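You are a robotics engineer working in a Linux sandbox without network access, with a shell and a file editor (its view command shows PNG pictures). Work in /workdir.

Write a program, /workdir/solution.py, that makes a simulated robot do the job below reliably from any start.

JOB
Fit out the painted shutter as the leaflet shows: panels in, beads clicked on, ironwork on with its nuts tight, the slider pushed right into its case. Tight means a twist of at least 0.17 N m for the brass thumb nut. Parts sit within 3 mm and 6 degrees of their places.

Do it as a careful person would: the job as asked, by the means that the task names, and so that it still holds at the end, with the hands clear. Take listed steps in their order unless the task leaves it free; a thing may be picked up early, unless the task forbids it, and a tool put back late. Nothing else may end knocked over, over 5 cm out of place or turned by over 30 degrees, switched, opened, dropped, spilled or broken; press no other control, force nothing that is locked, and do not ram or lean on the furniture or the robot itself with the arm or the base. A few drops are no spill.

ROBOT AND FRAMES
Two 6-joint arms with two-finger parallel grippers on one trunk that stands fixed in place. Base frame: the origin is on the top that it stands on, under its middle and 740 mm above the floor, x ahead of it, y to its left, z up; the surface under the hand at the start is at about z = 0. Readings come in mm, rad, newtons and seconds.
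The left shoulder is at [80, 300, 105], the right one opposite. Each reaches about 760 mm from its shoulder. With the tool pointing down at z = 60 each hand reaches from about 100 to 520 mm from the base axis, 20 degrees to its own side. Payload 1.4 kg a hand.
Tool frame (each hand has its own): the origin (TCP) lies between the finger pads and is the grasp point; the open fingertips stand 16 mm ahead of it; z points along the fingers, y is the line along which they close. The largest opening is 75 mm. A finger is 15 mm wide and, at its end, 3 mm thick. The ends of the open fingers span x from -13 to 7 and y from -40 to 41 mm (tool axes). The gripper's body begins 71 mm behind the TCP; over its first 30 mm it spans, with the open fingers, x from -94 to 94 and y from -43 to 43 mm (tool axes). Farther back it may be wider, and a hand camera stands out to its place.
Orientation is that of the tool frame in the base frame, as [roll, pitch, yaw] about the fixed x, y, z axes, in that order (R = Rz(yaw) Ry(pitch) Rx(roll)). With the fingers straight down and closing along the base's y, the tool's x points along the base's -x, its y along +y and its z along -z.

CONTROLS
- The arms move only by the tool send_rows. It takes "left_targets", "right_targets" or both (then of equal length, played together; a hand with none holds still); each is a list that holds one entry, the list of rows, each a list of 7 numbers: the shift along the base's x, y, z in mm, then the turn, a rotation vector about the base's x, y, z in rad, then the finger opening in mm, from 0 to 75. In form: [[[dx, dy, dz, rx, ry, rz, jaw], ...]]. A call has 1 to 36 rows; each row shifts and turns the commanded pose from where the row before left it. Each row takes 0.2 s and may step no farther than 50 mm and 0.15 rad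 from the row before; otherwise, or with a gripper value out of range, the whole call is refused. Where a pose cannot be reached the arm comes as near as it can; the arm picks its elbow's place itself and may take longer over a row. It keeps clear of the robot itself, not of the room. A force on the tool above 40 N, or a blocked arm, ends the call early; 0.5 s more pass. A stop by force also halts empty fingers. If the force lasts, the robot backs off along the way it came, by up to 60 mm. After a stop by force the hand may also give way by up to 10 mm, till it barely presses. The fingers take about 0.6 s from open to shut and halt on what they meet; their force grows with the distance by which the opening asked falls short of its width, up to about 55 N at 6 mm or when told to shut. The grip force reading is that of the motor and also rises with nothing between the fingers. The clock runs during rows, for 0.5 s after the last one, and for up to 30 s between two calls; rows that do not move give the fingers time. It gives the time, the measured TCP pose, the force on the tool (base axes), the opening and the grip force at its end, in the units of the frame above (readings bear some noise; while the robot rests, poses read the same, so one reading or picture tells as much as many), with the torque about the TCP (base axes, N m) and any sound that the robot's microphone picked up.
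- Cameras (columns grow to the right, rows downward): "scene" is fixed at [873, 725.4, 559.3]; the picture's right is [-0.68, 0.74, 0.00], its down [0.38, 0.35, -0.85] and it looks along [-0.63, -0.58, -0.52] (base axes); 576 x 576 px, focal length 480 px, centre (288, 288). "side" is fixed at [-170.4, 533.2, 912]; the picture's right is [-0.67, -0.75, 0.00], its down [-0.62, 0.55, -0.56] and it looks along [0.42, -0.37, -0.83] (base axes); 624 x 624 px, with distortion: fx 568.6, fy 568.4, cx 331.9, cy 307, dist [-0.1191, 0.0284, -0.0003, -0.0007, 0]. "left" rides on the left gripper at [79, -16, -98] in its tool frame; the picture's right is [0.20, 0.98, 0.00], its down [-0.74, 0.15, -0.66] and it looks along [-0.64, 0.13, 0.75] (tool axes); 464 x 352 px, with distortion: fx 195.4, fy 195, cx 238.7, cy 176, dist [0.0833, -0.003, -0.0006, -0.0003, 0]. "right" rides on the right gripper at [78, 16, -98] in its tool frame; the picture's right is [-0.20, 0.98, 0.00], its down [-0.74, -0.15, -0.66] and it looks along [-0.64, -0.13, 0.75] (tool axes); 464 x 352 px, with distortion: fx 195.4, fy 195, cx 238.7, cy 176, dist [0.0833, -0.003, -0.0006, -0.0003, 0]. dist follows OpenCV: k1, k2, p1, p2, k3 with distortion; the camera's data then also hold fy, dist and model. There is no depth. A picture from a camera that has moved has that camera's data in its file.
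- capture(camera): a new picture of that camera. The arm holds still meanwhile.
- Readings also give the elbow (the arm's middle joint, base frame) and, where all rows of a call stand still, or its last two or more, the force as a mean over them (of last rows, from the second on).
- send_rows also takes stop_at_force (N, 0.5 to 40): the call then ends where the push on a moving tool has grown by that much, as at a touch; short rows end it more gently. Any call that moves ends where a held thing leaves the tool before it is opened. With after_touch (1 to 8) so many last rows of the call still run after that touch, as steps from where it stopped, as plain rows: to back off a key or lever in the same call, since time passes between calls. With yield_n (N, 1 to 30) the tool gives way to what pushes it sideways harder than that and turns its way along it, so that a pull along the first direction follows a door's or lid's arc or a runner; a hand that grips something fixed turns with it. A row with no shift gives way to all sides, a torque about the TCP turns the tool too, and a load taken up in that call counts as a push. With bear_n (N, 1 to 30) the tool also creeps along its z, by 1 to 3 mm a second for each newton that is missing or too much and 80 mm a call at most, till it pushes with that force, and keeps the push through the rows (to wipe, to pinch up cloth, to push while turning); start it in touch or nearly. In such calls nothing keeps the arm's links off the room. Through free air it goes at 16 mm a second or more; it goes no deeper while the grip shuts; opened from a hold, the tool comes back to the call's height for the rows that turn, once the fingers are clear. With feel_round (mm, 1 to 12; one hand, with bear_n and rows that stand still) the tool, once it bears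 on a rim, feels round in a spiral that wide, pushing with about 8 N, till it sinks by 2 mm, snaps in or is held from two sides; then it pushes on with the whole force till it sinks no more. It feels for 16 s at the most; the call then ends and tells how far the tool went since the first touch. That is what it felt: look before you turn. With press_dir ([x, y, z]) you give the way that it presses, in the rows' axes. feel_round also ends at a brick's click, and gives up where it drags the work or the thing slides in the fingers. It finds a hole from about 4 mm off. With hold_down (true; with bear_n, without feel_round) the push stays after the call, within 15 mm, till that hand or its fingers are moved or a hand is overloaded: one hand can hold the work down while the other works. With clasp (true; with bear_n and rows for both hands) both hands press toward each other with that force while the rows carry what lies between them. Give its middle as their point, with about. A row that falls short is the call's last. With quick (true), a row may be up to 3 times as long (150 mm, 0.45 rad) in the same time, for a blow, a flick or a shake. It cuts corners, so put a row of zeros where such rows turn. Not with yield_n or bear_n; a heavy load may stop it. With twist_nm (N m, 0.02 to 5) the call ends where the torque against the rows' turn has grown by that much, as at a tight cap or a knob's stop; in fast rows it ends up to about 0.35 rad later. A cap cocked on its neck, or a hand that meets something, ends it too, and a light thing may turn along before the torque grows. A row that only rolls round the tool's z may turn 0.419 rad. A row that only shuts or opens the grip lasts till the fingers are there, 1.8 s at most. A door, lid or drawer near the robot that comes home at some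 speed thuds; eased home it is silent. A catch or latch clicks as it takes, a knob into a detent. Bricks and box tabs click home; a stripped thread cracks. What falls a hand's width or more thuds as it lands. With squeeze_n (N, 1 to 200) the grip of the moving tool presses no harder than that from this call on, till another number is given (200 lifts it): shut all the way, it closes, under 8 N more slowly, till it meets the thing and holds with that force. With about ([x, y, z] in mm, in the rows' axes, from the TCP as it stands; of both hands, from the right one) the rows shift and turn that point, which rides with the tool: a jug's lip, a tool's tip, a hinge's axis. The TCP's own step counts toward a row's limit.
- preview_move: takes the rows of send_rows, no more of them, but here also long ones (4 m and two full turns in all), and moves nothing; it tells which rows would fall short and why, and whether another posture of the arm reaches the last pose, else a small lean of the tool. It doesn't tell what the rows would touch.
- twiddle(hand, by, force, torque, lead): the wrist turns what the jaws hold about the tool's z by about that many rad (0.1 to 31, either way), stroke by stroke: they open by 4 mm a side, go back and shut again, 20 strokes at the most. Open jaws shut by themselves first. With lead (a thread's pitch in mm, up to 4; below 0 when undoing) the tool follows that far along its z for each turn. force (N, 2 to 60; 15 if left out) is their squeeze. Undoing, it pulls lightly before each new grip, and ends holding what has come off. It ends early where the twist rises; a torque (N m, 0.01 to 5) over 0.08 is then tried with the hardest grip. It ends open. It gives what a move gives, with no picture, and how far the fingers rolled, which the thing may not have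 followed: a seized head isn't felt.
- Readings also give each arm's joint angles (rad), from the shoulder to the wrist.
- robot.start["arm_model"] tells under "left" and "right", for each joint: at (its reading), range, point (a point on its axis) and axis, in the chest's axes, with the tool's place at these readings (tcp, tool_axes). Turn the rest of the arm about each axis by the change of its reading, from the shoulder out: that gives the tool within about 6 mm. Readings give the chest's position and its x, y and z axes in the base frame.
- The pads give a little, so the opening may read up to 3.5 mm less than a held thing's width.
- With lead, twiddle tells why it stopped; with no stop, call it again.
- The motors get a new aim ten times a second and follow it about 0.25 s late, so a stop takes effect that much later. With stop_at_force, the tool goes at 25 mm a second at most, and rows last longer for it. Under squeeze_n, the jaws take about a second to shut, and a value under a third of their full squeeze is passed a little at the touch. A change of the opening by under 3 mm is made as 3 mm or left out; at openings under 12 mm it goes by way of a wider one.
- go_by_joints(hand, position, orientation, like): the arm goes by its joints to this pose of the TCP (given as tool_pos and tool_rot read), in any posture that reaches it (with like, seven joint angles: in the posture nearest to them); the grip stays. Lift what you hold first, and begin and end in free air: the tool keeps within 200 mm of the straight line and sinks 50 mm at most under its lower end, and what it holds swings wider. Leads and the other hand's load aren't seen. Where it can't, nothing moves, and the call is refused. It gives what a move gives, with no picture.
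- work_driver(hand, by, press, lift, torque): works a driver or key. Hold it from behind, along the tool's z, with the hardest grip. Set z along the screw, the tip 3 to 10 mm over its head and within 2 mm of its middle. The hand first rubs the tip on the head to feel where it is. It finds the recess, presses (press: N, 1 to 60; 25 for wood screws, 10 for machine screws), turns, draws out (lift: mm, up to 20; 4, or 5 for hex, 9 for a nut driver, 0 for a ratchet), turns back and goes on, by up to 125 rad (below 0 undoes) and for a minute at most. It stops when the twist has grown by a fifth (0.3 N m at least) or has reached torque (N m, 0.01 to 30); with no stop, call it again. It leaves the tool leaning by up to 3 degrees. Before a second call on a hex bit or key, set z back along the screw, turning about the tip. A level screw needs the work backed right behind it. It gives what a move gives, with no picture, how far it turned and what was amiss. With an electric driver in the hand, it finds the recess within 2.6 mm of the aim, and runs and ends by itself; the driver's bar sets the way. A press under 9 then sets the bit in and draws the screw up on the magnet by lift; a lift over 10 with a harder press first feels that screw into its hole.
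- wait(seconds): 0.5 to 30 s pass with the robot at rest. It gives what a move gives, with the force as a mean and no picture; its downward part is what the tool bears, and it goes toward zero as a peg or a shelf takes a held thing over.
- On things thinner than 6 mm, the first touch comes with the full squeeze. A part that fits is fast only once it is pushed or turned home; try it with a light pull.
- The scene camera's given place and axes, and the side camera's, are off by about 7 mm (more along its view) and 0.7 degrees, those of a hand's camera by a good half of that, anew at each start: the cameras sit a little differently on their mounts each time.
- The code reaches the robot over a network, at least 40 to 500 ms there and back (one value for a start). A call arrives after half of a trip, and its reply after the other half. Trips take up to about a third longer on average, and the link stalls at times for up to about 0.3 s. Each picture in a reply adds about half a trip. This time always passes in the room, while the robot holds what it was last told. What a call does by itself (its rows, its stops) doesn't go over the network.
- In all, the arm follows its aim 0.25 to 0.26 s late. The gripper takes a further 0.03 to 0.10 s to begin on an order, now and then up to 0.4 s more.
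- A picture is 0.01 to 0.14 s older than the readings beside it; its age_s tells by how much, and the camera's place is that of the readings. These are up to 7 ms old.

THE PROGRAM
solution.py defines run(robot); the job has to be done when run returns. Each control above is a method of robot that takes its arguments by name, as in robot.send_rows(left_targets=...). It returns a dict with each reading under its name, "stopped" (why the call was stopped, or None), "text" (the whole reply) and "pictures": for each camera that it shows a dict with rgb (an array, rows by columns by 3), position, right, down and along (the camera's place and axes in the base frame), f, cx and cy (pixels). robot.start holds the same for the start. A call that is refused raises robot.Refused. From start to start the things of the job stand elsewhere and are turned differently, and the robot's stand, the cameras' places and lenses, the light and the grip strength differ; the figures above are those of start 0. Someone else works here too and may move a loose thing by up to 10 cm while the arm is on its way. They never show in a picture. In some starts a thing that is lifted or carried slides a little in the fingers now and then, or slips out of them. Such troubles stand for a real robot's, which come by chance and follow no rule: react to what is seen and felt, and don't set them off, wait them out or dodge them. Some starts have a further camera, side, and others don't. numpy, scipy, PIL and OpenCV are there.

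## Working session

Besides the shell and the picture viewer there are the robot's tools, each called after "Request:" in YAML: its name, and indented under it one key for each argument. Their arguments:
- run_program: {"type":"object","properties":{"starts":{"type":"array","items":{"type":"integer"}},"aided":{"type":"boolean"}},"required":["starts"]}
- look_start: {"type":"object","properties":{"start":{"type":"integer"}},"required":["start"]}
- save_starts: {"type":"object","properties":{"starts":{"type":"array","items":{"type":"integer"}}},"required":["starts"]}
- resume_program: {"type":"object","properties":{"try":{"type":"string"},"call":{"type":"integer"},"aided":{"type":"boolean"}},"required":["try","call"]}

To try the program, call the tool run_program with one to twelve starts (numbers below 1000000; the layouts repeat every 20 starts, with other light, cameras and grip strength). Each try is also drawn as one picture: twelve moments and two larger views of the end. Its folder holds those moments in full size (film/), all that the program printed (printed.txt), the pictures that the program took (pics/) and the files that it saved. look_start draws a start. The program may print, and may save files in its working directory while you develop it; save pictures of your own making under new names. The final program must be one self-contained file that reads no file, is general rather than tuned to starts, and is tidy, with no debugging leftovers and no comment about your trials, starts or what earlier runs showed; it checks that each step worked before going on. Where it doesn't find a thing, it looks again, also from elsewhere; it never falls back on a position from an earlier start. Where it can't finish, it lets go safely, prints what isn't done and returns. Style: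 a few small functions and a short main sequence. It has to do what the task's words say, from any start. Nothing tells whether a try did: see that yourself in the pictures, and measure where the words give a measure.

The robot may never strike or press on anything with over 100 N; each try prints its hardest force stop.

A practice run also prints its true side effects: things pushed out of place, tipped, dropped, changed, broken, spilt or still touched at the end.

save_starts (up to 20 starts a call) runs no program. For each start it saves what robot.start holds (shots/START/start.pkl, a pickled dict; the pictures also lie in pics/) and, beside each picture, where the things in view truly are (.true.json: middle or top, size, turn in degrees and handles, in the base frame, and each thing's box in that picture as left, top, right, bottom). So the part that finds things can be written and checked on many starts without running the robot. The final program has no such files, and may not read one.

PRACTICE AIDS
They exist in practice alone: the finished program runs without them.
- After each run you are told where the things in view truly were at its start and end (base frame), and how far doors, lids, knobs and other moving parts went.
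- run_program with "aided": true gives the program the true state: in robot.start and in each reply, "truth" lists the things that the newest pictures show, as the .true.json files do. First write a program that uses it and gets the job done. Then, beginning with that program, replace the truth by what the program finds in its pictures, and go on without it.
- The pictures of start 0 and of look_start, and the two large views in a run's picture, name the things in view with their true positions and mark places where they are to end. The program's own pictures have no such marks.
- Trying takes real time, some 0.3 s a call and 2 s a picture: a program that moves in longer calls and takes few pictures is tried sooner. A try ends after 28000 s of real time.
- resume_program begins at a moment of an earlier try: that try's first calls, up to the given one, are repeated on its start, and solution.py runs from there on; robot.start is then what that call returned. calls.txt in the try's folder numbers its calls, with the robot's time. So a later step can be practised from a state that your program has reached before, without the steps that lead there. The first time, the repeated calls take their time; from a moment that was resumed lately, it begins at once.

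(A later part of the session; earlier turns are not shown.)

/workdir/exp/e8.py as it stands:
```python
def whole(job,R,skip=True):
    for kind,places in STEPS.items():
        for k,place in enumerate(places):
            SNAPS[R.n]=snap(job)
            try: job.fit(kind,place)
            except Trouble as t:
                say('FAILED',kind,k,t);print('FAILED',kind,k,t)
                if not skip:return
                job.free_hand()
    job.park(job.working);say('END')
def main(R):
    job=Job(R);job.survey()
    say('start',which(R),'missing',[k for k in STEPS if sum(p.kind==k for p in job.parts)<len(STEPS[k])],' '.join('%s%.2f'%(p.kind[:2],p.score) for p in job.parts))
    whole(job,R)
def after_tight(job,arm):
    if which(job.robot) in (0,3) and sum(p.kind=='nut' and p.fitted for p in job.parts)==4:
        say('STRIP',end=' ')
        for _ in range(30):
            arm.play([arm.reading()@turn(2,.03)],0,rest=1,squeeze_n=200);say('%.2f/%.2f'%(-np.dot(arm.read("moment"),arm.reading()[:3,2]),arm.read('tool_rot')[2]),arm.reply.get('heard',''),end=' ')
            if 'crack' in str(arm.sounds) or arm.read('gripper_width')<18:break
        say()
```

```bash
cd /workdir && wc -l src/*.py exp/e8.py && cat mk.sh ed.py && cat src/a_model.py
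```

```text
  266 src/a_model.py
  359 src/b_vision.py
  289 src/c_arm.py
  195 src/d_plan.py
   73 src/dev.py
  438 src/e_job.py
   92 src/vis0.py
   21 exp/e8.py
 1733 total
#!/bin/sh
cd /workdir; cat src/a_model.py src/b_vision.py src/c_arm.py $(ls src/d_*.py src/e_*.py 2>/dev/null) src/dev.py "$@" > solution.py && python -c "import solution"
def sub(path,old,new,count=1):
    s=open(path).read();assert s.count(old)>=1,(path,old);open(path,'w').write(s.replace(old,new,count))
A,B,C,D,J=['/workdir/src/'+n for n in('a_model.py','b_vision.py','c_arm.py','d_plan.py','e_job.py')]
"""Fits out the painted shutter: panels, beads, ironwork, nuts and slider.

All poses are 4 x 4 matrices in mm, in shutter axes: the origin lies on the bench under the shutter's
middle, x points toward the hinge side, z up. A part's own origin is the middle of its underside, with
x along its length. The hand cameras fit edge models of the shutter and the parts to each picture;
every such fit also refines a model of the arm's errors.
"""
import copy
import itertools

import cv2
import numpy as np
from numpy.linalg import inv, norm
from scipy.optimize import linprog
from scipy.spatial import ConvexHull
from scipy.spatial.transform import Rotation

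# ---------------------------------------------------------------- poses


def shift(x, y, z):
    T = np.eye(4)
    T[:3, 3] = x, y, z
    return T


def turn(axis, angle):
    T, i, j = np.eye(4), (axis + 1) % 3, (axis + 2) % 3
    T[i, i] = T[j, j] = np.cos(angle)
    T[j, i], T[i, j] = np.sin(angle), -np.sin(angle)
    return T


def spot(x, y, z, degrees=0):
    return shift(x, y, z) @ turn(2, np.radians(degrees))


def from_vector(d):
    T = shift(*d[:3])
    T[:3, :3] = cv2.Rodrigues(np.array(d[3:], float))[0]
    return T


def to_vector(T):
    return np.r_[T[:3, 3], Rotation.from_matrix(T[:3, :3]).as_rotvec()]


def carry(T, points):
    return np.asarray(points) @ T[:3, :3].T + T[:3, 3]


def unit(v):
    return v / np.maximum(norm(v, axis=-1, keepdims=True), 1e-9)


def ramp(value, zero, one):
    return ((value - zero) / (one - zero)).clip(0, 1)


def spread(mm, degrees):
    """Standard deviations of a pose, as six numbers."""
    return np.r_[np.broadcast_to(mm, 3), np.radians(np.broadcast_to(degrees, 3))]


def heading(T):
    return np.degrees(np.arctan2(T[1, 0], T[0, 0]))


def apart(A, B):
    """How far the origins of two poses, and points 50 mm from them, lie apart."""
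    return norm(to_vector(inv(A) @ B) * (1, 1, 1, 50, 50, 50))


# ---------------------------------------------------------------- shapes

ANY, RED, PLY, TEAL, ORANGE, BLACK, BRASS, STEEL, BENCH = range(9)
# Weighted log brightness, log red / green and log blue / green of each material.
COLOURS = np.array([[2.05, .17, -.27], [1.98, .60, -.32], [2.20, .16, -.34], [2.18, -.40, -.03],
                    [2.02, .60, -.60], [1.72, .06, -.06], [1.95, .33, -1.2], [2.05, .08, -.10],
                    [2.05, .18, -.26]])
BOARD_RGB = np.array([157, 133, 92])
BOARD, TOP, PLATE = 9.0, 36.7, 3.0    # heights of the board, of the shutter's face and of an iron plate


def box(xs, ys, zs):
    return np.array(list(itertools.product(xs, ys, zs)), float)


def rod(a, b, radius, sides=16):
    axis = unit(np.subtract(b, a))
    u = unit(np.cross(axis, (0, 1, 0) if abs(axis[1]) < .9 else (1, 0, 0)))
    t = np.arange(sides) * 2 * np.pi / sides
    ring = radius * (1 + 3.3 / sides ** 2) * (np.outer(np.cos(t), u) + np.outer(np.sin(t), np.cross(axis, u)))
    return np.vstack([ring + a, ring + b])


class Shape:
    """Convex solids, each (corners, material), and upright holes, each (x, y, radius), in its plate."""

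    def __init__(self, solids, holes=()):
        self.solids, self.holes = solids, holes
        self.corners = np.vstack([corners for corners, _ in solids])
        self.materials = np.array([material for _, material in solids])
        planes, first, ends, faces = [], [], [], []
        for corners, _ in solids:
            hull = ConvexHull(corners)
            sides, face = np.unique(hull.equations.round(4) + 0., axis=0, return_inverse=True)
            first.append(sum(map(len, planes)))
            planes.append(sides)
            face = face.ravel() + first[-1]
            for (f, k), g in np.ndenumerate(hull.neighbors):
                if g > f and face[f] != face[g]:
                    ends.append(corners[np.delete(hull.simplices[f], k)])
                    faces.append((face[f], face[g]))
        self.planes, self.first = np.vstack(planes), np.array(first)
        self.ends, self.faces = np.array(ends), np.array(faces)
        self.radius = norm(self.corners, axis=1).max()
        self.middle = (self.corners.min(0) + self.corners.max(0)) / 2
        skin = np.linspace(self.ends[:, 0], self.ends[:, 1], 15).reshape(-1, 3)
        self.skin = skin[np.unique((skin // 9).astype(int), axis=0, return_index=True)[1]]

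    def hit(self, eye, rays):
        """Multiple of each ray at which it first meets the shape, and the material and the normal there."""
        slope = (rays @ self.planes[:, :3].T + 1e-12).astype(np.float32)
        t = -(self.planes[:, :3] @ eye + self.planes[:, 3]).astype(np.float32) / slope
        enter = np.maximum.reduceat(np.where(slope < 0, t, -1e9), self.first, 1)
        leave = np.minimum.reduceat(np.where(slope > 0, t, 1e9), self.first, 1)
        enter[(enter > leave) | (enter < 0)] = 1e9
        depth = enter.min(1)
        return depth, self.materials[enter.argmin(1)], self.planes[abs(t - depth[:, None]).argmin(1), :3]

    def distance(self, points):
        heights = (points @ self.planes[:, :3].T + self.planes[:, 3]).astype(np.float32)
        return np.maximum.reduceat(heights, self.first, 1).min(1)


STUDS = [(88.3, 125), (88.3, -125), (-93, 175), (-93, 15), (-93, -45)]
PINS = [(88.3, 151), (88.3, 99), (88.3, -99), (88.3, -151), (-77, -165), (-109, -165)]


def shutter_shape():
    """The frame with its rebates, tongues, studs and pins, on its board on the bench."""
    solids = []
    for zs, x, y in (((TOP - 10, TOP), 46, 55.8), ((BOARD, TOP - 10), 37.4, 47.4)):
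        solids += [(box((s * x, s * 125), (-200, 200), zs), RED) for s in (1, -1)]
        solids += [(box((-x, x), ys, zs), RED) for ys in ((-200, -85 - y), (y - 85, 85 - y), (85 + y, 200))]
    for middle, s in itertools.product((85, -85), (1, -1)):
        solids += [(box((s * 47.6, s * 52.4), (middle - 58.5, middle + 58.5), (TOP, TOP + 4.8)), PLY),
                   (box((-29.7, 29.7), (middle + s * 57.6, middle + s * 62.4), (TOP, TOP + 4.8)), PLY),
                   (box((s * 85, s * 137), (2 * middle, 2.5 * middle), (BOARD, BOARD + 10)), PLY)]
    solids += [(rod((x, y, TOP), (x, y, TOP + 13.5), 2.7, 8), STEEL) for x, y in STUDS]
    solids += [(rod((x, y, TOP), (x, y, TOP + 6.6), 2.1, 8), STEEL) for x, y in PINS]
    return Shape(solids + [(box((-149.7, 229.2), (-449, 449), (0, BOARD)), PLY),
                           (box((-900, 900), (-1500, 1500), (-50, 0)), BENCH)])


def bead_shape(length):
    return Shape([(box((.4 - length / 2, length / 2 - .4), (-8.55, 8.55), (.6, 13.1)), TEAL)])


BOW = [(-57, 0, 6), (-40, 0, 25), (-20, 0, 36.8), (20, 0, 36.8), (40, 0, 25), (57, 0, 6)]
SHUTTER = shutter_shape()
SHAPES = {
    "panel": Shape([(box((-54.9, 54.9), (-45, 45), (1.2, 9.3)), ORANGE),
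                    (box((-30, 30), (-20.2, 20.2), (9.3, 20.5)), ORANGE)]),
    "long bead": bead_shape(138),
    "short bead": bead_shape(80),
    "hinge": Shape([(box((-36, 36), (-37, 22), (0, PLATE)), BLACK), (box((-25, 25), (22, 29), (0, PLATE)), BLACK),
                    (rod((-25, 29.6, 7.6), (25, 29.6, 7.6), 7.3), BLACK)],
                   [(0, -14.8, 3.6), (26, -14.8, 3), (-26, -14.8, 3)]),
    "case": Shape([(box((-84, 84), (-22, 22), (0, 3.4)), BLACK),
                   (box((-29, 84), (-8.6, 8.6), (3.4, 18)), BLACK)],
                  [(-69, 0, 3.7), (51, 16, 3.1), (51, -16, 3.1)]),
    "handle": Shape([(box((s * 52, s * 95), (-13, 13), (0, PLATE)), BLACK) for s in (1, -1)]
                    + [(rod(a, b, 5.1, 12), BLACK) for a, b in zip(BOW, BOW[1:])],
                    [(80, 0, 3.6), (-80, 0, 3.6)]),
    "nut": Shape([(rod((0, 0, 8), (0, 0, 19.6), 11.7, 24), BRASS), (rod((0, 0, 0), (0, 0, 8), 7.5), BRASS),
                  (rod((0, 0, -.1), (0, 0, 19.7), 2.7, 12), ANY)]),
    "slider": Shape([(box((-62, 62), (-5, 5), (0, 10)), STEEL),
                     (np.vstack([rod((-41.5, 0, 20.7), (-41.5, 0, 31), 7.8),
                                 rod((-41.5, 0, 31), (-41.5, 0, 33.6), 5.2)]), BRASS)]),
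}
# The leaflet's steps, in order: each kind of part with its places.
STEPS = {
    "panel": [spot(0, y, TOP - 10, 90) for y in (85, -85)],
    "long bead": [spot(x, y, TOP, 90) for y in (85, -85) for x in (50, -50)],
    "short bead": [spot(0, y, TOP) for y in (-145, -25, 25, 145)],
    "hinge": [spot(103.1, y, TOP, -90) for y in (-125, 125)],
    "case": [spot(-93, -114, TOP, -90)],
    "handle": [spot(-93, 95, TOP, -90)],
    "nut": [spot(x, y, TOP + PLATE) for x, y in STUDS],
    "slider": [spot(-93, -150, TOP + 3.8, -90)],
}
UP, OUTSIDE = np.array([0., 0, 1]), np.array([0., -1, 0])
# For each kind: the side it comes from, how far from its place it first meets something, and how far when it is in.
ENTRIES = {"panel": (UP, 11, 0), "long bead": (UP, 5, 0), "short bead": (UP, 13.5, 0), "hinge": (UP, 13.5, 0),
           "case": (UP, 13.5, 0), "handle": (UP, 13.5, 0), "nut": (UP, 10.5, 4.2), "slider": (OUTSIDE, 110.5, 0)}
TWO_WAY = ("panel", "long bead", "short bead", "handle", "nut")    # alike after half a turn
# The stances in which parts may lie besides upright, as degrees of roll about their x.
ROLLS = {"long bead": (90, -90, 180), "short bead": (90, -90, 180), "handle": (102,), "nut": (62, 90, 180),
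         "slider": (82, -82)}


def rolled(kind, degrees):
    return shift(*SHAPES[kind].middle) @ turn(0, np.radians(degrees)) @ shift(*-SHAPES[kind].middle)


def laid(kind, roll):
    """A part's pose when it is rolled so and touches the level 0."""
    corners = SHAPES[kind].corners
    return shift(0, 0, corners[:, 2].min() - carry(rolled(kind, roll), corners)[:, 2].min()) @ rolled(kind, roll)


def stance(kind, pose):
    """The roll of the stance that is nearest to a pose."""
    return max((0, *ROLLS.get(kind, ())), key=lambda roll: (pose @ rolled(kind, -roll))[2, 2])


def variants(kind, pose):
    """The poses in which a part is the same as in this one."""
    turns = range(0, 360, 20) if kind == "nut" else (0, 180) if kind in TWO_WAY else [0]
    return [pose @ spot(0, 0, 0, degrees) for degrees in turns]


def nearest_alike(kind, pose, other):
    """Of the poses that look like this one, the nearest to another.

    A bead's groove is too faint to see; where all else is even, the bead is taken to have tipped outward.
    """
    alike = variants(kind, pose) + (variants(kind, pose @ rolled(kind, 180)) if "bead" in kind else [])
    return max(alike, key=lambda p: np.trace(p[:3, :3].T @ other[:3, :3]) + .3 * p[:2, 2] @ unit(p[:2, 3]))


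def way_to_go(kind, pose, place):
    """How far a part is from its place along its way in; infinite where it is off that way."""
    out, miss = ENTRIES[kind][0], (pose - place)[:3, 3]
    askew = min(norm(to_vector(inv(p) @ pose)[3:]) for p in variants(kind, place))
    return miss @ out if norm(np.cross(miss, out)) < 4.5 and askew < .25 else np.inf


def entered(kind, pose, place):
    return way_to_go(kind, pose, place) < ENTRIES[kind][1] - 2


class Trouble(Exception):
    """A step did not work out."""


class Part:
    """A part where it is believed to be; a held part's pose is relative to the tool."""

    def __init__(self, kind, pose, score=0.):
        self.kind, self.shape, self.pose, self.score = kind, SHAPES[kind], pose, score
        self.fitted = self.whole = self.sure = self.studied = False

    def middle(self):
        return carry(self.pose, self.shape.middle)

    def level(self):
        return (self.pose @ rolled(self.kind, -stance(self.kind, self.pose)))[2, 2] > np.cos(.04)

    def overlaps(self, other):
        return any(p.shape.distance(carry(inv(p.pose) @ q.pose, .7 * q.shape.skin + .3 * q.shape.middle)).min() < 0
                   for p, q in ((self, other), (other, self)))
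```

```bash
cd /workdir && cat src/b_vision.py
```

```text
# ---------------------------------------------------------------- pictures


def tint(rgb):
    """Colours in the terms of COLOURS."""
    v = np.log(np.maximum(rgb, 0) + 8)
    return np.stack([.45 * v.mean(-1), v[..., 0] - v[..., 1], v[..., 2] - v[..., 1]], -1)


class View:
    """A picture with its lens, its camera's pose and a mask of the pixels that show the room."""

    def __init__(self, picture):
        self.rgb = picture["rgb"].astype(np.float32)
        self.focal = np.array([picture["f"], picture.get("fy", picture["f"])])
        self.centre = np.array([picture["cx"], picture["cy"]]) - .5
        self.lens = np.array(picture.get("dist", np.zeros(5)))
        self.pose = shift(*picture["position"])
        axes = np.array([picture["right"], picture["down"], picture["along"]]).T
        self.pose[:3, :3] = Rotation.from_matrix(axes).as_matrix()
        self.free = np.zeros(self.rgb.shape[:2], bool)
        self.free[2:-2, 2:-2] = True

    def pixels(self, points):
        """Where points, given in the camera's axes, are seen."""
        x, y = (np.clip(points[..., i] / np.maximum(points[..., 2], 1), -2, 2) for i in (0, 1))
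        r, k = x * x + y * y, self.lens
        scale = 1 + r * (k[0] + k[1] * r)
        return self.centre + self.focal * np.stack([x * scale + 2 * k[2] * x * y + k[3] * (r + 2 * x * x),
                                                    y * scale + 2 * k[3] * x * y + k[2] * (r + 2 * y * y)], -1)

    def normals(self, points, tangents):
        """Normals of edges in the picture, and the pixels that these edges move per mm along each axis."""
        normal = unit(self.pixels(points + .1 * unit(tangents)) - self.pixels(points))[:, ::-1] * (1, -1)
        moves = [((self.pixels(points + d) - self.pixels(points - d)) * normal).sum(1) for d in np.eye(3) / 2]
        return normal, np.stack(moves, 1)

    def shows(self, pixels):
        i = np.rint(pixels).astype(int)
        return self.free[i[..., 1].clip(0, self.free.shape[0] - 1), i[..., 0].clip(0, self.free.shape[1] - 1)]

    def without(self, parts, material):
        """A copy that does not show what these parts have of a material."""
        view, known = copy.copy(self), np.zeros(self.free.shape, np.uint8)
        for part in parts:
            for corners, m in part.shape.solids:
                points = carry(inv(self.pose) @ part.pose, corners)
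                if m == material and points[:, 2].min() > 20:
                    cv2.fillConvexPoly(known, cv2.convexHull(np.rint(self.pixels(points)).astype(np.int32)), 1)
        view.free = self.free & (cv2.dilate(known, np.ones((3, 3))) == 0)
        return view

    def colours(self, pixels):
        u = pixels.astype(np.float32)
        return cv2.remap(self.rgb, u[..., 0], u[..., 1], cv2.INTER_CUBIC, borderMode=cv2.BORDER_REPLICATE)


def cast(scene, rays):
    """First hits of rays from the camera in a scene of (shape, pose in the camera's axes)."""
    depth, material, normal = np.full(len(rays), 1e9), np.full(len(rays), ANY), np.zeros_like(rays)
    for shape, pose in scene:
        some = np.flatnonzero(norm(np.cross(unit(rays), pose[:3, 3]), axis=1) < shape.radius)
        if len(some):
            t, m, n = shape.hit(inv(pose)[:3, 3], rays[some] @ pose[:3, :3])
            nearer = t < depth[some]
            some = some[nearer]
            depth[some], material[some], normal[some] = t[nearer], m[nearer], n[nearer] @ pose[:3, :3].T
    return depth, material, normal


def edge_points(shape, eye, focal):
    """Points with tangents, about 3 pixels apart, on the edges and hole rims that face the eye."""
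    front = (shape.planes[:, :3] @ eye + shape.planes[:, 3] > 0)[shape.faces]
    sharp = shape.planes[shape.faces, :3].prod(1).sum(1) < .6
    a, b = shape.ends[(front[:, 0] != front[:, 1]) | (front[:, 0] & sharp)].transpose(1, 0, 2)
    sight = (a + b) / 2 - eye
    counts = np.ceil(norm(np.cross(b - a, unit(sight)), axis=1) * focal / norm(sight, axis=1) / 3)
    counts = counts.astype(int).clip(1, 150)
    edge = np.repeat(np.arange(len(counts)), counts)
    t = (np.arange(len(edge)) - (np.cumsum(counts) - counts)[edge] + .5) / counts[edge]
    points, tangents = [a[edge] + (b - a)[edge] * t[:, None]], [(b - a)[edge]]
    for x, y, radius in shape.holes:
        sight = eye - (x, y, 0)
        if focal * (2 * radius * sight[2] - PLATE * norm(sight[:2])) / (sight @ sight) < 3.5:
            continue
        angle = np.arctan2(eye[1] - y, eye[0] - x) + np.radians(range(-75, 76, 25))
        out = np.c_[np.cos(angle), np.sin(angle), 0 * angle]
        points.append(radius * out + (x, y, PLATE))
        tangents.append(np.cross(out, (0, 0, 1)))
    return np.vstack(points), np.vstack(tangents), np.arange(sum(map(len, points))) >= len(edge)


def outline(view, shape, pose, scene, creases):
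    """Visible points of a shape's edges, in the camera's axes.

    Each comes with its normal, its moves, the materials on both sides and its flank: 0 or 1 at the ends, else 2.
    """
    points, tangents, rim = edge_points(shape, inv(pose)[:3, 3], view.focal[0])
    flank = np.where(rim | (abs(tangents[:, 0]) > abs(tangents[:, 1])), 2, points[:, 0] > 0)
    points, tangents = carry(pose, points), tangents @ pose[:3, :3].T
    keep = view.shows(view.pixels(points)) & (points[:, 2] > 20)
    points, tangents, rim, flank = points[keep], tangents[keep], rim[keep], flank[keep]
    normal, moves = view.normals(points, tangents)
    aside = .5 * moves / np.maximum((moves ** 2).sum(1, keepdims=True), 1e-9)
    (t0, m0, n0), (t1, m1, n1) = cast(scene, points - aside), cast(scene, points + aside)
    hidden_by = (1 - np.maximum(t0, t1)) * norm(points, axis=1)
    keep = (hidden_by < 2.5) & (rim | (m0 != m1) | (abs(t0 - t1) > .04) | creases & ((n0 * n1).sum(1) < .6))
    sides = np.where(rim[:, None], ANY, np.c_[m0, m1])
    return points[keep], normal[keep], moves[keep], sides[keep], flank[keep]


def find_edges(view, pixels, normal, sides, reach):
    """Offset along each normal to the edge that best parts the expected materials, and its merit."""
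    if not len(pixels):
        return np.zeros(0), np.zeros(0)
    steps = np.arange(-reach - 2.5, reach + 2.6, .5)
    line, along = pixels[:, None] + steps[:, None] * normal[:, None], normal[:, None, ::-1] * (1, -1)
    rgb = sum(view.colours(line + k * along) for k in (-1, 0, 1)) / 3
    slope = norm(rgb[:, 2:] - rgb[:, :-2], axis=-1)
    slope = (slope[:, :-2] + 2 * slope[:, 1:-1] + slope[:, 2:]) / 4
    before, here, after = slope[:, 2:-4], slope[:, 3:-3], slope[:, 4:-2]
    colour, steps = tint(rgb), steps[5:-5]
    change, due = colour[:, 9:-1] - colour[:, 1:-9], (COLOURS[sides[:, 1]] - COLOURS[sides[:, 0]])[:, None]
    size, vague = norm(change, axis=-1), np.isin(sides, (ANY, STEEL))
    merit = (unit(change) * unit(due)).sum(-1) * (.6 * ramp(size, 0, .12) + .4 * ramp(size, 0, .4))
    for k, seen in enumerate((colour[:, 1:-9], colour[:, 9:-1])):
        off = norm((seen - COLOURS[sides[:, k], None])[..., 1:], axis=-1)
        merit *= np.exp(-(off / np.where(sides[:, k, None] == BRASS, 1.4, .7)) ** 2)
    plain = np.where((sides == BRASS).sum(1, keepdims=True) == 1, .22, .4) * ramp(size, 0, .15)
    merit = np.where(vague.any(1)[:, None], .7 * ramp(size, 0, .25), np.maximum(merit, plain))
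    merit = np.where((sides == (ANY, BLACK)).all(1)[:, None], ramp(change[..., 0], 0, -.25), merit)
    merit *= (here >= before) & (here > after) & view.shows(line[:, 5:-5])
    merit *= ramp(here, 1, 5)
    best = np.arange(len(pixels)), (merit * np.exp(-.4 * (steps / reach) ** 2)).argmax(1)
    fine = .25 * (before - after)[best] / np.minimum((before - 2 * here + after)[best], -1e-6)
    return steps[best[1]] + fine.clip(-.5, .5), np.where(merit[best] > .2, merit[best], 0)


def edge_terms(view, shape, pose, scene, reach, creases=False):
    """Normal equations for a small move of a shape in the camera's axes; per flank, points that fit and all points."""
    points, normal, moves, sides, flank = outline(view, shape, pose, scene, creases)
    offset, merit = find_edges(view, view.pixels(points), normal, sides, reach)
    jacobian = np.c_[moves, np.cross(points, moves)]
    weight = merit / (1 + (offset / max(reach / 3, .7)) ** 2) * np.where((sides == BENCH).any(1), .3, 1)
    agreement = ramp(merit, 0, .45) * np.exp(-(offset / 1.5) ** 2)
    telling = np.where((sides[:, 0] != sides[:, 1]) | (sides[:, 0] == ANY), 1, .25)
    tally = np.array([np.bincount(flank, agreement * telling, 3), np.bincount(flank, telling, 3)])
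    return jacobian.T @ (jacobian * weight[:, None]), jacobian.T @ (weight * offset), tally


def adjoint(T):
    """Turns a small move in T's own axes into one in the axes that T is given in."""
    R = T[:3, :3]
    return np.block([[R, np.cross(T[:3, 3], R.T).T], [np.zeros((3, 3)), R]])


def scene_of(view, parts):
    back = inv(view.pose)
    return [(SHUTTER, back)] + [(p.shape, back @ p.pose) for p in parts]


def fit_camera(view, expected, doubt, parts, reaches):
    """Refines a camera's pose by the edges of the shutter and of the fitted parts.

    Returns its new covariance and the share of the shutter's edges that fit.
    """
    prior, known = inv(doubt), [0] + [i + 1 for i, p in enumerate(parts) if p.fitted]
    for reach in reaches:
        scene = scene_of(view, parts)
        hs, bs, tallies = zip(*(edge_terms(view, *scene[i], scene, reach) for i in known))
        doubt = inv(prior + sum(hs))
        view.pose = view.pose @ from_vector(-doubt @ (sum(bs) + prior @ to_vector(inv(expected) @ view.pose)))
    return doubt, tallies[0][0].sum() / (tallies[0][1].sum() + 20)


def fit_part(views, part, others, doubt, reaches=(8, 5, 3, 2, 2), about=None):
    """Refines a part's pose by its edges and scores it. Its doubt is about its own origin, or about another pose."""
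    first = part.pose
    axes = adjoint(inv(shift(*first[:3, 3]) if about is None else about) @ first)
    prior = axes.T @ np.diag(doubt ** -2.) @ axes
    for reach in reaches:
        H, g, tally = prior.copy(), -prior @ to_vector(inv(first) @ part.pose), 0
        for view in views:
            scene = scene_of(view, others + [part])
            h, b, counts = edge_terms(view, *scene[-1], scene, reach, True)
            link = adjoint(scene[-1][1])
            H, g, tally = H + link.T @ h @ link, g + link.T @ b, tally + counts
        part.pose = part.pose @ from_vector(np.linalg.solve(H, g))
    good, count = tally
    part.score = good.sum() / (count.sum() + 3) * ((good + .5) / (count + .5))[:2].min() ** .5
    part.whole = count[:2].min() > 1.5
    return part


# ---------------------------------------------------------------- finding things


def likeness(colour, material):
    """From 0 to 1: how much each colour looks like the material."""
    light, red, blue = np.moveaxis(colour, -1, 0)
    if material == TEAL:
        return ramp(red, 0, -.2)
    if material == RED:
        return ramp(red, .25, .4) * ramp(blue, -.55, -.45)
    if material == ORANGE:
        return ramp(red, .3, .45) * ramp(blue, -.25, -.4)
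    if material == BRASS:
        return ramp(blue, -.5, -.75) * ramp(red, .62, .5)
    if material == STEEL:    # it mirrors the room, so it is known only by standing out
        around = cv2.medianBlur((colour * 60 + 80).clip(0, 255).astype(np.uint8), 21)
        return ramp(norm(colour - (around - 79.5) / 60, axis=-1), .06, .2)
    return ramp(blue, -.22, -.13) * ramp(abs(red - .05), .25, .15) * ramp(light, 2.2, 2.05)


def top_view(view, middle, half, z, cell):
    """Colours of a square of the level z from above, where they are seen, and the square's corner."""
    corner = np.subtract(middle, half)
    xs, ys = (corner[i] + np.arange(0, 2 * half, cell) for i in (0, 1))
    grid = np.stack([*np.meshgrid(xs, ys), np.full((len(ys), len(xs)), z)], -1)
    pixels = view.pixels(carry(inv(view.pose), grid))
    return tint(view.colours(pixels)), view.shows(pixels), corner


def white_balance(views):
    """Gains for red, green and blue that give the board its known colour."""
    points = box(range(-140, 221, 20), np.r_[-440:-239:20, 240:441:20], [BOARD])
    pixels = [view.pixels(carry(inv(view.pose), points)) for view in views]
    seen = np.vstack([view.colours(u[None])[0][view.shows(u)] for view, u in zip(views, pixels)])
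    return (BOARD_RGB / np.median(seen, 0)).astype(np.float32)


def stencil(solids, degrees, cell, rim):
    """+1 inside the plans of solids turned by an angle, -1 in a band around them, each summing to one."""
    half = int((norm(np.vstack(solids)[:, :2], axis=1).max() + rim) / cell + 2)
    x = np.arange(-half, half + 1) * cell
    hulls = [ConvexHull(carry(spot(0, 0, 0, degrees), corners)[:, :2]).equations for corners in solids]
    gap = np.min([np.max([a * x + b * x[:, None] + c for a, b, c in hull], 0) for hull in hulls], 0)
    inside, band = gap < .5, (gap > rim / 3) & (gap < rim)
    return (inside / inside.sum() - band / band.sum()).astype(np.float32)


def best_matches(layers, angles, cell, rim, least, most):
    """Peaks (score, x, y, degrees) of the match between top views and their solids, best first."""
    scores = np.array([np.min([cv2.filter2D(image.astype(np.float32), -1, stencil(solids, a, cell, rim),
                                            borderType=cv2.BORDER_CONSTANT) for image, solids in layers], 0)
                       for a in angles])
    best = cv2.GaussianBlur(scores.max(0), (0, 0), 1)
    peaks = np.argwhere((best > least) & (best >= cv2.dilate(best, np.ones((13, 13)))))
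    return sorted(((best[r, c], c * cell, r * cell, angles[scores[:, r, c].argmax()]) for r, c in peaks))[::-1][:most]


def shutter_match(views, middle, half, angles):
    """The pose of the red frame that best explains the views."""
    image = 0
    for view in views:
        colour, seen, corner = top_view(view, middle, half, TOP, 3)
        red = likeness(colour, RED)
        image = image + seen * (red - (1 - red) * ramp(colour[..., 2], -.2, -.3) * ramp(colour[..., 0], 1.9, 2.1))
    found = best_matches([(image, [corners for corners, _ in SHUTTER.solids[:5]])], angles, 3, 24, 0, 1)
    _, x, y, degrees = found[0] if found else (0, half, half, 0)
    return spot(corner[0] + x, corner[1] + y, 0, degrees)


def ground(points, parts=()):
    """Heights of what lies uppermost at some points."""
    eye = np.r_[points[:, :2].mean(0), 5000]
    scene = [(SHUTTER, shift(*-eye))] + [(p.shape, shift(*-eye) @ p.pose) for p in parts]
    return (1 - cast(scene, points * (1, 1, 0) - eye)[0].clip(max=1)) * eye[2]


def resting(shape, pose, parts):
    """The poses in which a shape may rest about there: level, and aslant where it lies across an edge."""
    middle, skin = carry(pose, shape.middle), carry(pose, shape.skin)
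    under = ground(skin, parts)
    poses = [shift(0, 0, np.median(under) - skin[:, 2].min() + shape.corners[:, 2].min()) @ pose]
    if np.ptp(under) > 2:
        lift, a, b = linprog([1, 0, 0], -np.c_[np.ones(len(skin)), (skin - middle)[:, :2]], skin[:, 2] - under,
                             bounds=[(None, None), (-.5, .5), (-.5, .5)]).x
        poses.append(shift(*middle) @ from_vector([0, 0, lift, *np.arctan([b, -a]), 0]) @ shift(*-middle) @ pose)
    return poses


def on_sight_line(view, seen, kind, degrees, roll, parts):
    """Resting poses of a part, so turned and rolled, whose middle the camera sees where it sees a point."""
    shape, sight = SHAPES[kind], view.pose[:3, 3] - seen
    for level in (5, 25, 45):
        pose = spot(0, 0, level, degrees) @ laid(kind, roll)
        middle = carry(pose, shape.middle)
        pose = shift(*seen + sight * (middle - seen)[2] / sight[2] - middle) @ pose
        for guess in resting(shape, pose, parts):
            higher = carry(guess, shape.middle)[2] - middle[2]
            if abs(higher) < 11:
                yield shift(*sight[:2] * higher / sight[2], 0) @ guess


def inside_score(views, part):
    """From 0 to 1: whether the part's body has its colour and enough of it is in view."""
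    mix, score = np.random.default_rng(0), 1.
    for material in set(part.shape.materials) - {STEEL, ANY}:
        points = np.vstack([mix.dirichlet(np.full(len(corners), 1.5 / len(corners)), 60) @ corners
                            for corners, m in part.shape.solids if m == material])
        pixels = [view.pixels(carry(inv(view.pose) @ part.pose, points)) for view in views]
        seen = np.array([view.shows(u) for view, u in zip(views, pixels)])
        colour = np.array([tint(view.colours(u[None])[0]) for view, u in zip(views, pixels)])
        like = np.maximum(likeness(colour, material), (material == BLACK) * ramp(colour[..., 0], 1.65, 1.5))
        score *= ramp(seen.mean(1).max(), .1, .4) * ramp((like * seen).sum() / (seen.sum() + 1), .1, .6)
    return score


def refit(views, kind, pose, others):
    """A part that lies about there, fitted and scored. Only several views can tell its height and its slant."""
    part = Part(kind, pose)
    doubt = spread((8, 8, .4), (.3, .3, 8)) if part.level() else spread((8, 8, 2), (5, 5, 8))
    fit_part(views, part, others, doubt, (5, 3, 3, 2, 2) if kind == "nut" else (8, 5, 3, 2, 2))
    if len(views) > 1:
        fit_part(views, part, others, spread(2, 3), (5, 3, 2, 2))
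    part.score *= inside_score(views, part)
    return part


def examine(views, kind, pose, others):
    """The part that best fits the views, of those that lie about there in any of the ways that look much alike."""
    ways = {"hinge": [(degrees, 0) for degrees in (0, 90, 180, 270)], "case": [(0, 0), (180, 0)],
            "long bead": [(0, 0), (0, 90)], "short bead": [(0, 0), (0, 90)],
            "nut": [(0, 0), (0, 180)] + list(itertools.product(range(0, 360, 20), (62, 90)))}
    found, seen = [Part(kind, pose)], carry(pose, SHAPES[kind].middle)
    far = norm(views[0].pose[:3, 3] - seen) > 290
    for degrees, roll in ways.get(kind, [(0, stance(kind, pose))]):
        found += [refit(views, kind, guess, others)
                  for guess in on_sight_line(views[0], seen, kind, heading(pose) + degrees, roll, others)]
        if kind == "nut" and len(views) == 1 and (far or not .2 < max(p.score for p in found) < .68):
            break
    return max(found, key=lambda p: p.score * (1 if p.pose[2, 2] > .998 else .93))


def plan_layers(view, kind, roll, middle, half, fitted):
    """For each material of a part: how much the view from above looks like it, and the part's low solids of it."""
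    layers = []
    for material in set(SHAPES[kind].materials) - {ANY}:
        solids = [carry(laid(kind, roll), corners) for corners, m in SHAPES[kind].solids if m == material]
        height = solids[0][:, 2].mean()
        colour, seen, _ = top_view(view.without(fitted, material), middle[:2], half, middle[2] + height + 1, 2)
        layers.append((likeness(colour, material) * seen, [c for c in solids if c[:, 2].mean() < height + 12]))
    return layers


def detect(view, kind, middle, half, fitted):
    """Loose parts of one kind that the view shows on or near a level square, best first."""
    found = []
    for roll in (0, *ROLLS[kind]) if kind in ("handle", "slider") else [0]:
        layers = plan_layers(view, kind, roll, middle, half, fitted)
        angles = range(0, 1 if kind == "nut" else 180 if kind in TWO_WAY and not roll else 360, 6)
        if min(image.sum() for image, _ in layers) > 20:
            poses = [spot(*np.add(middle, (x - half, y - half, 0)), degrees) @ laid(kind, roll)
                     for _, x, y, degrees in best_matches(layers, angles, 2, 12, .25, 3 if roll else 6)]
            found += [examine([view], kind, pose, fitted) for pose in poses if pose[0, 3] < 300]
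    return sorted((p for p in found if p.pose[0, 3] < 260), key=lambda p: -p.score)
```

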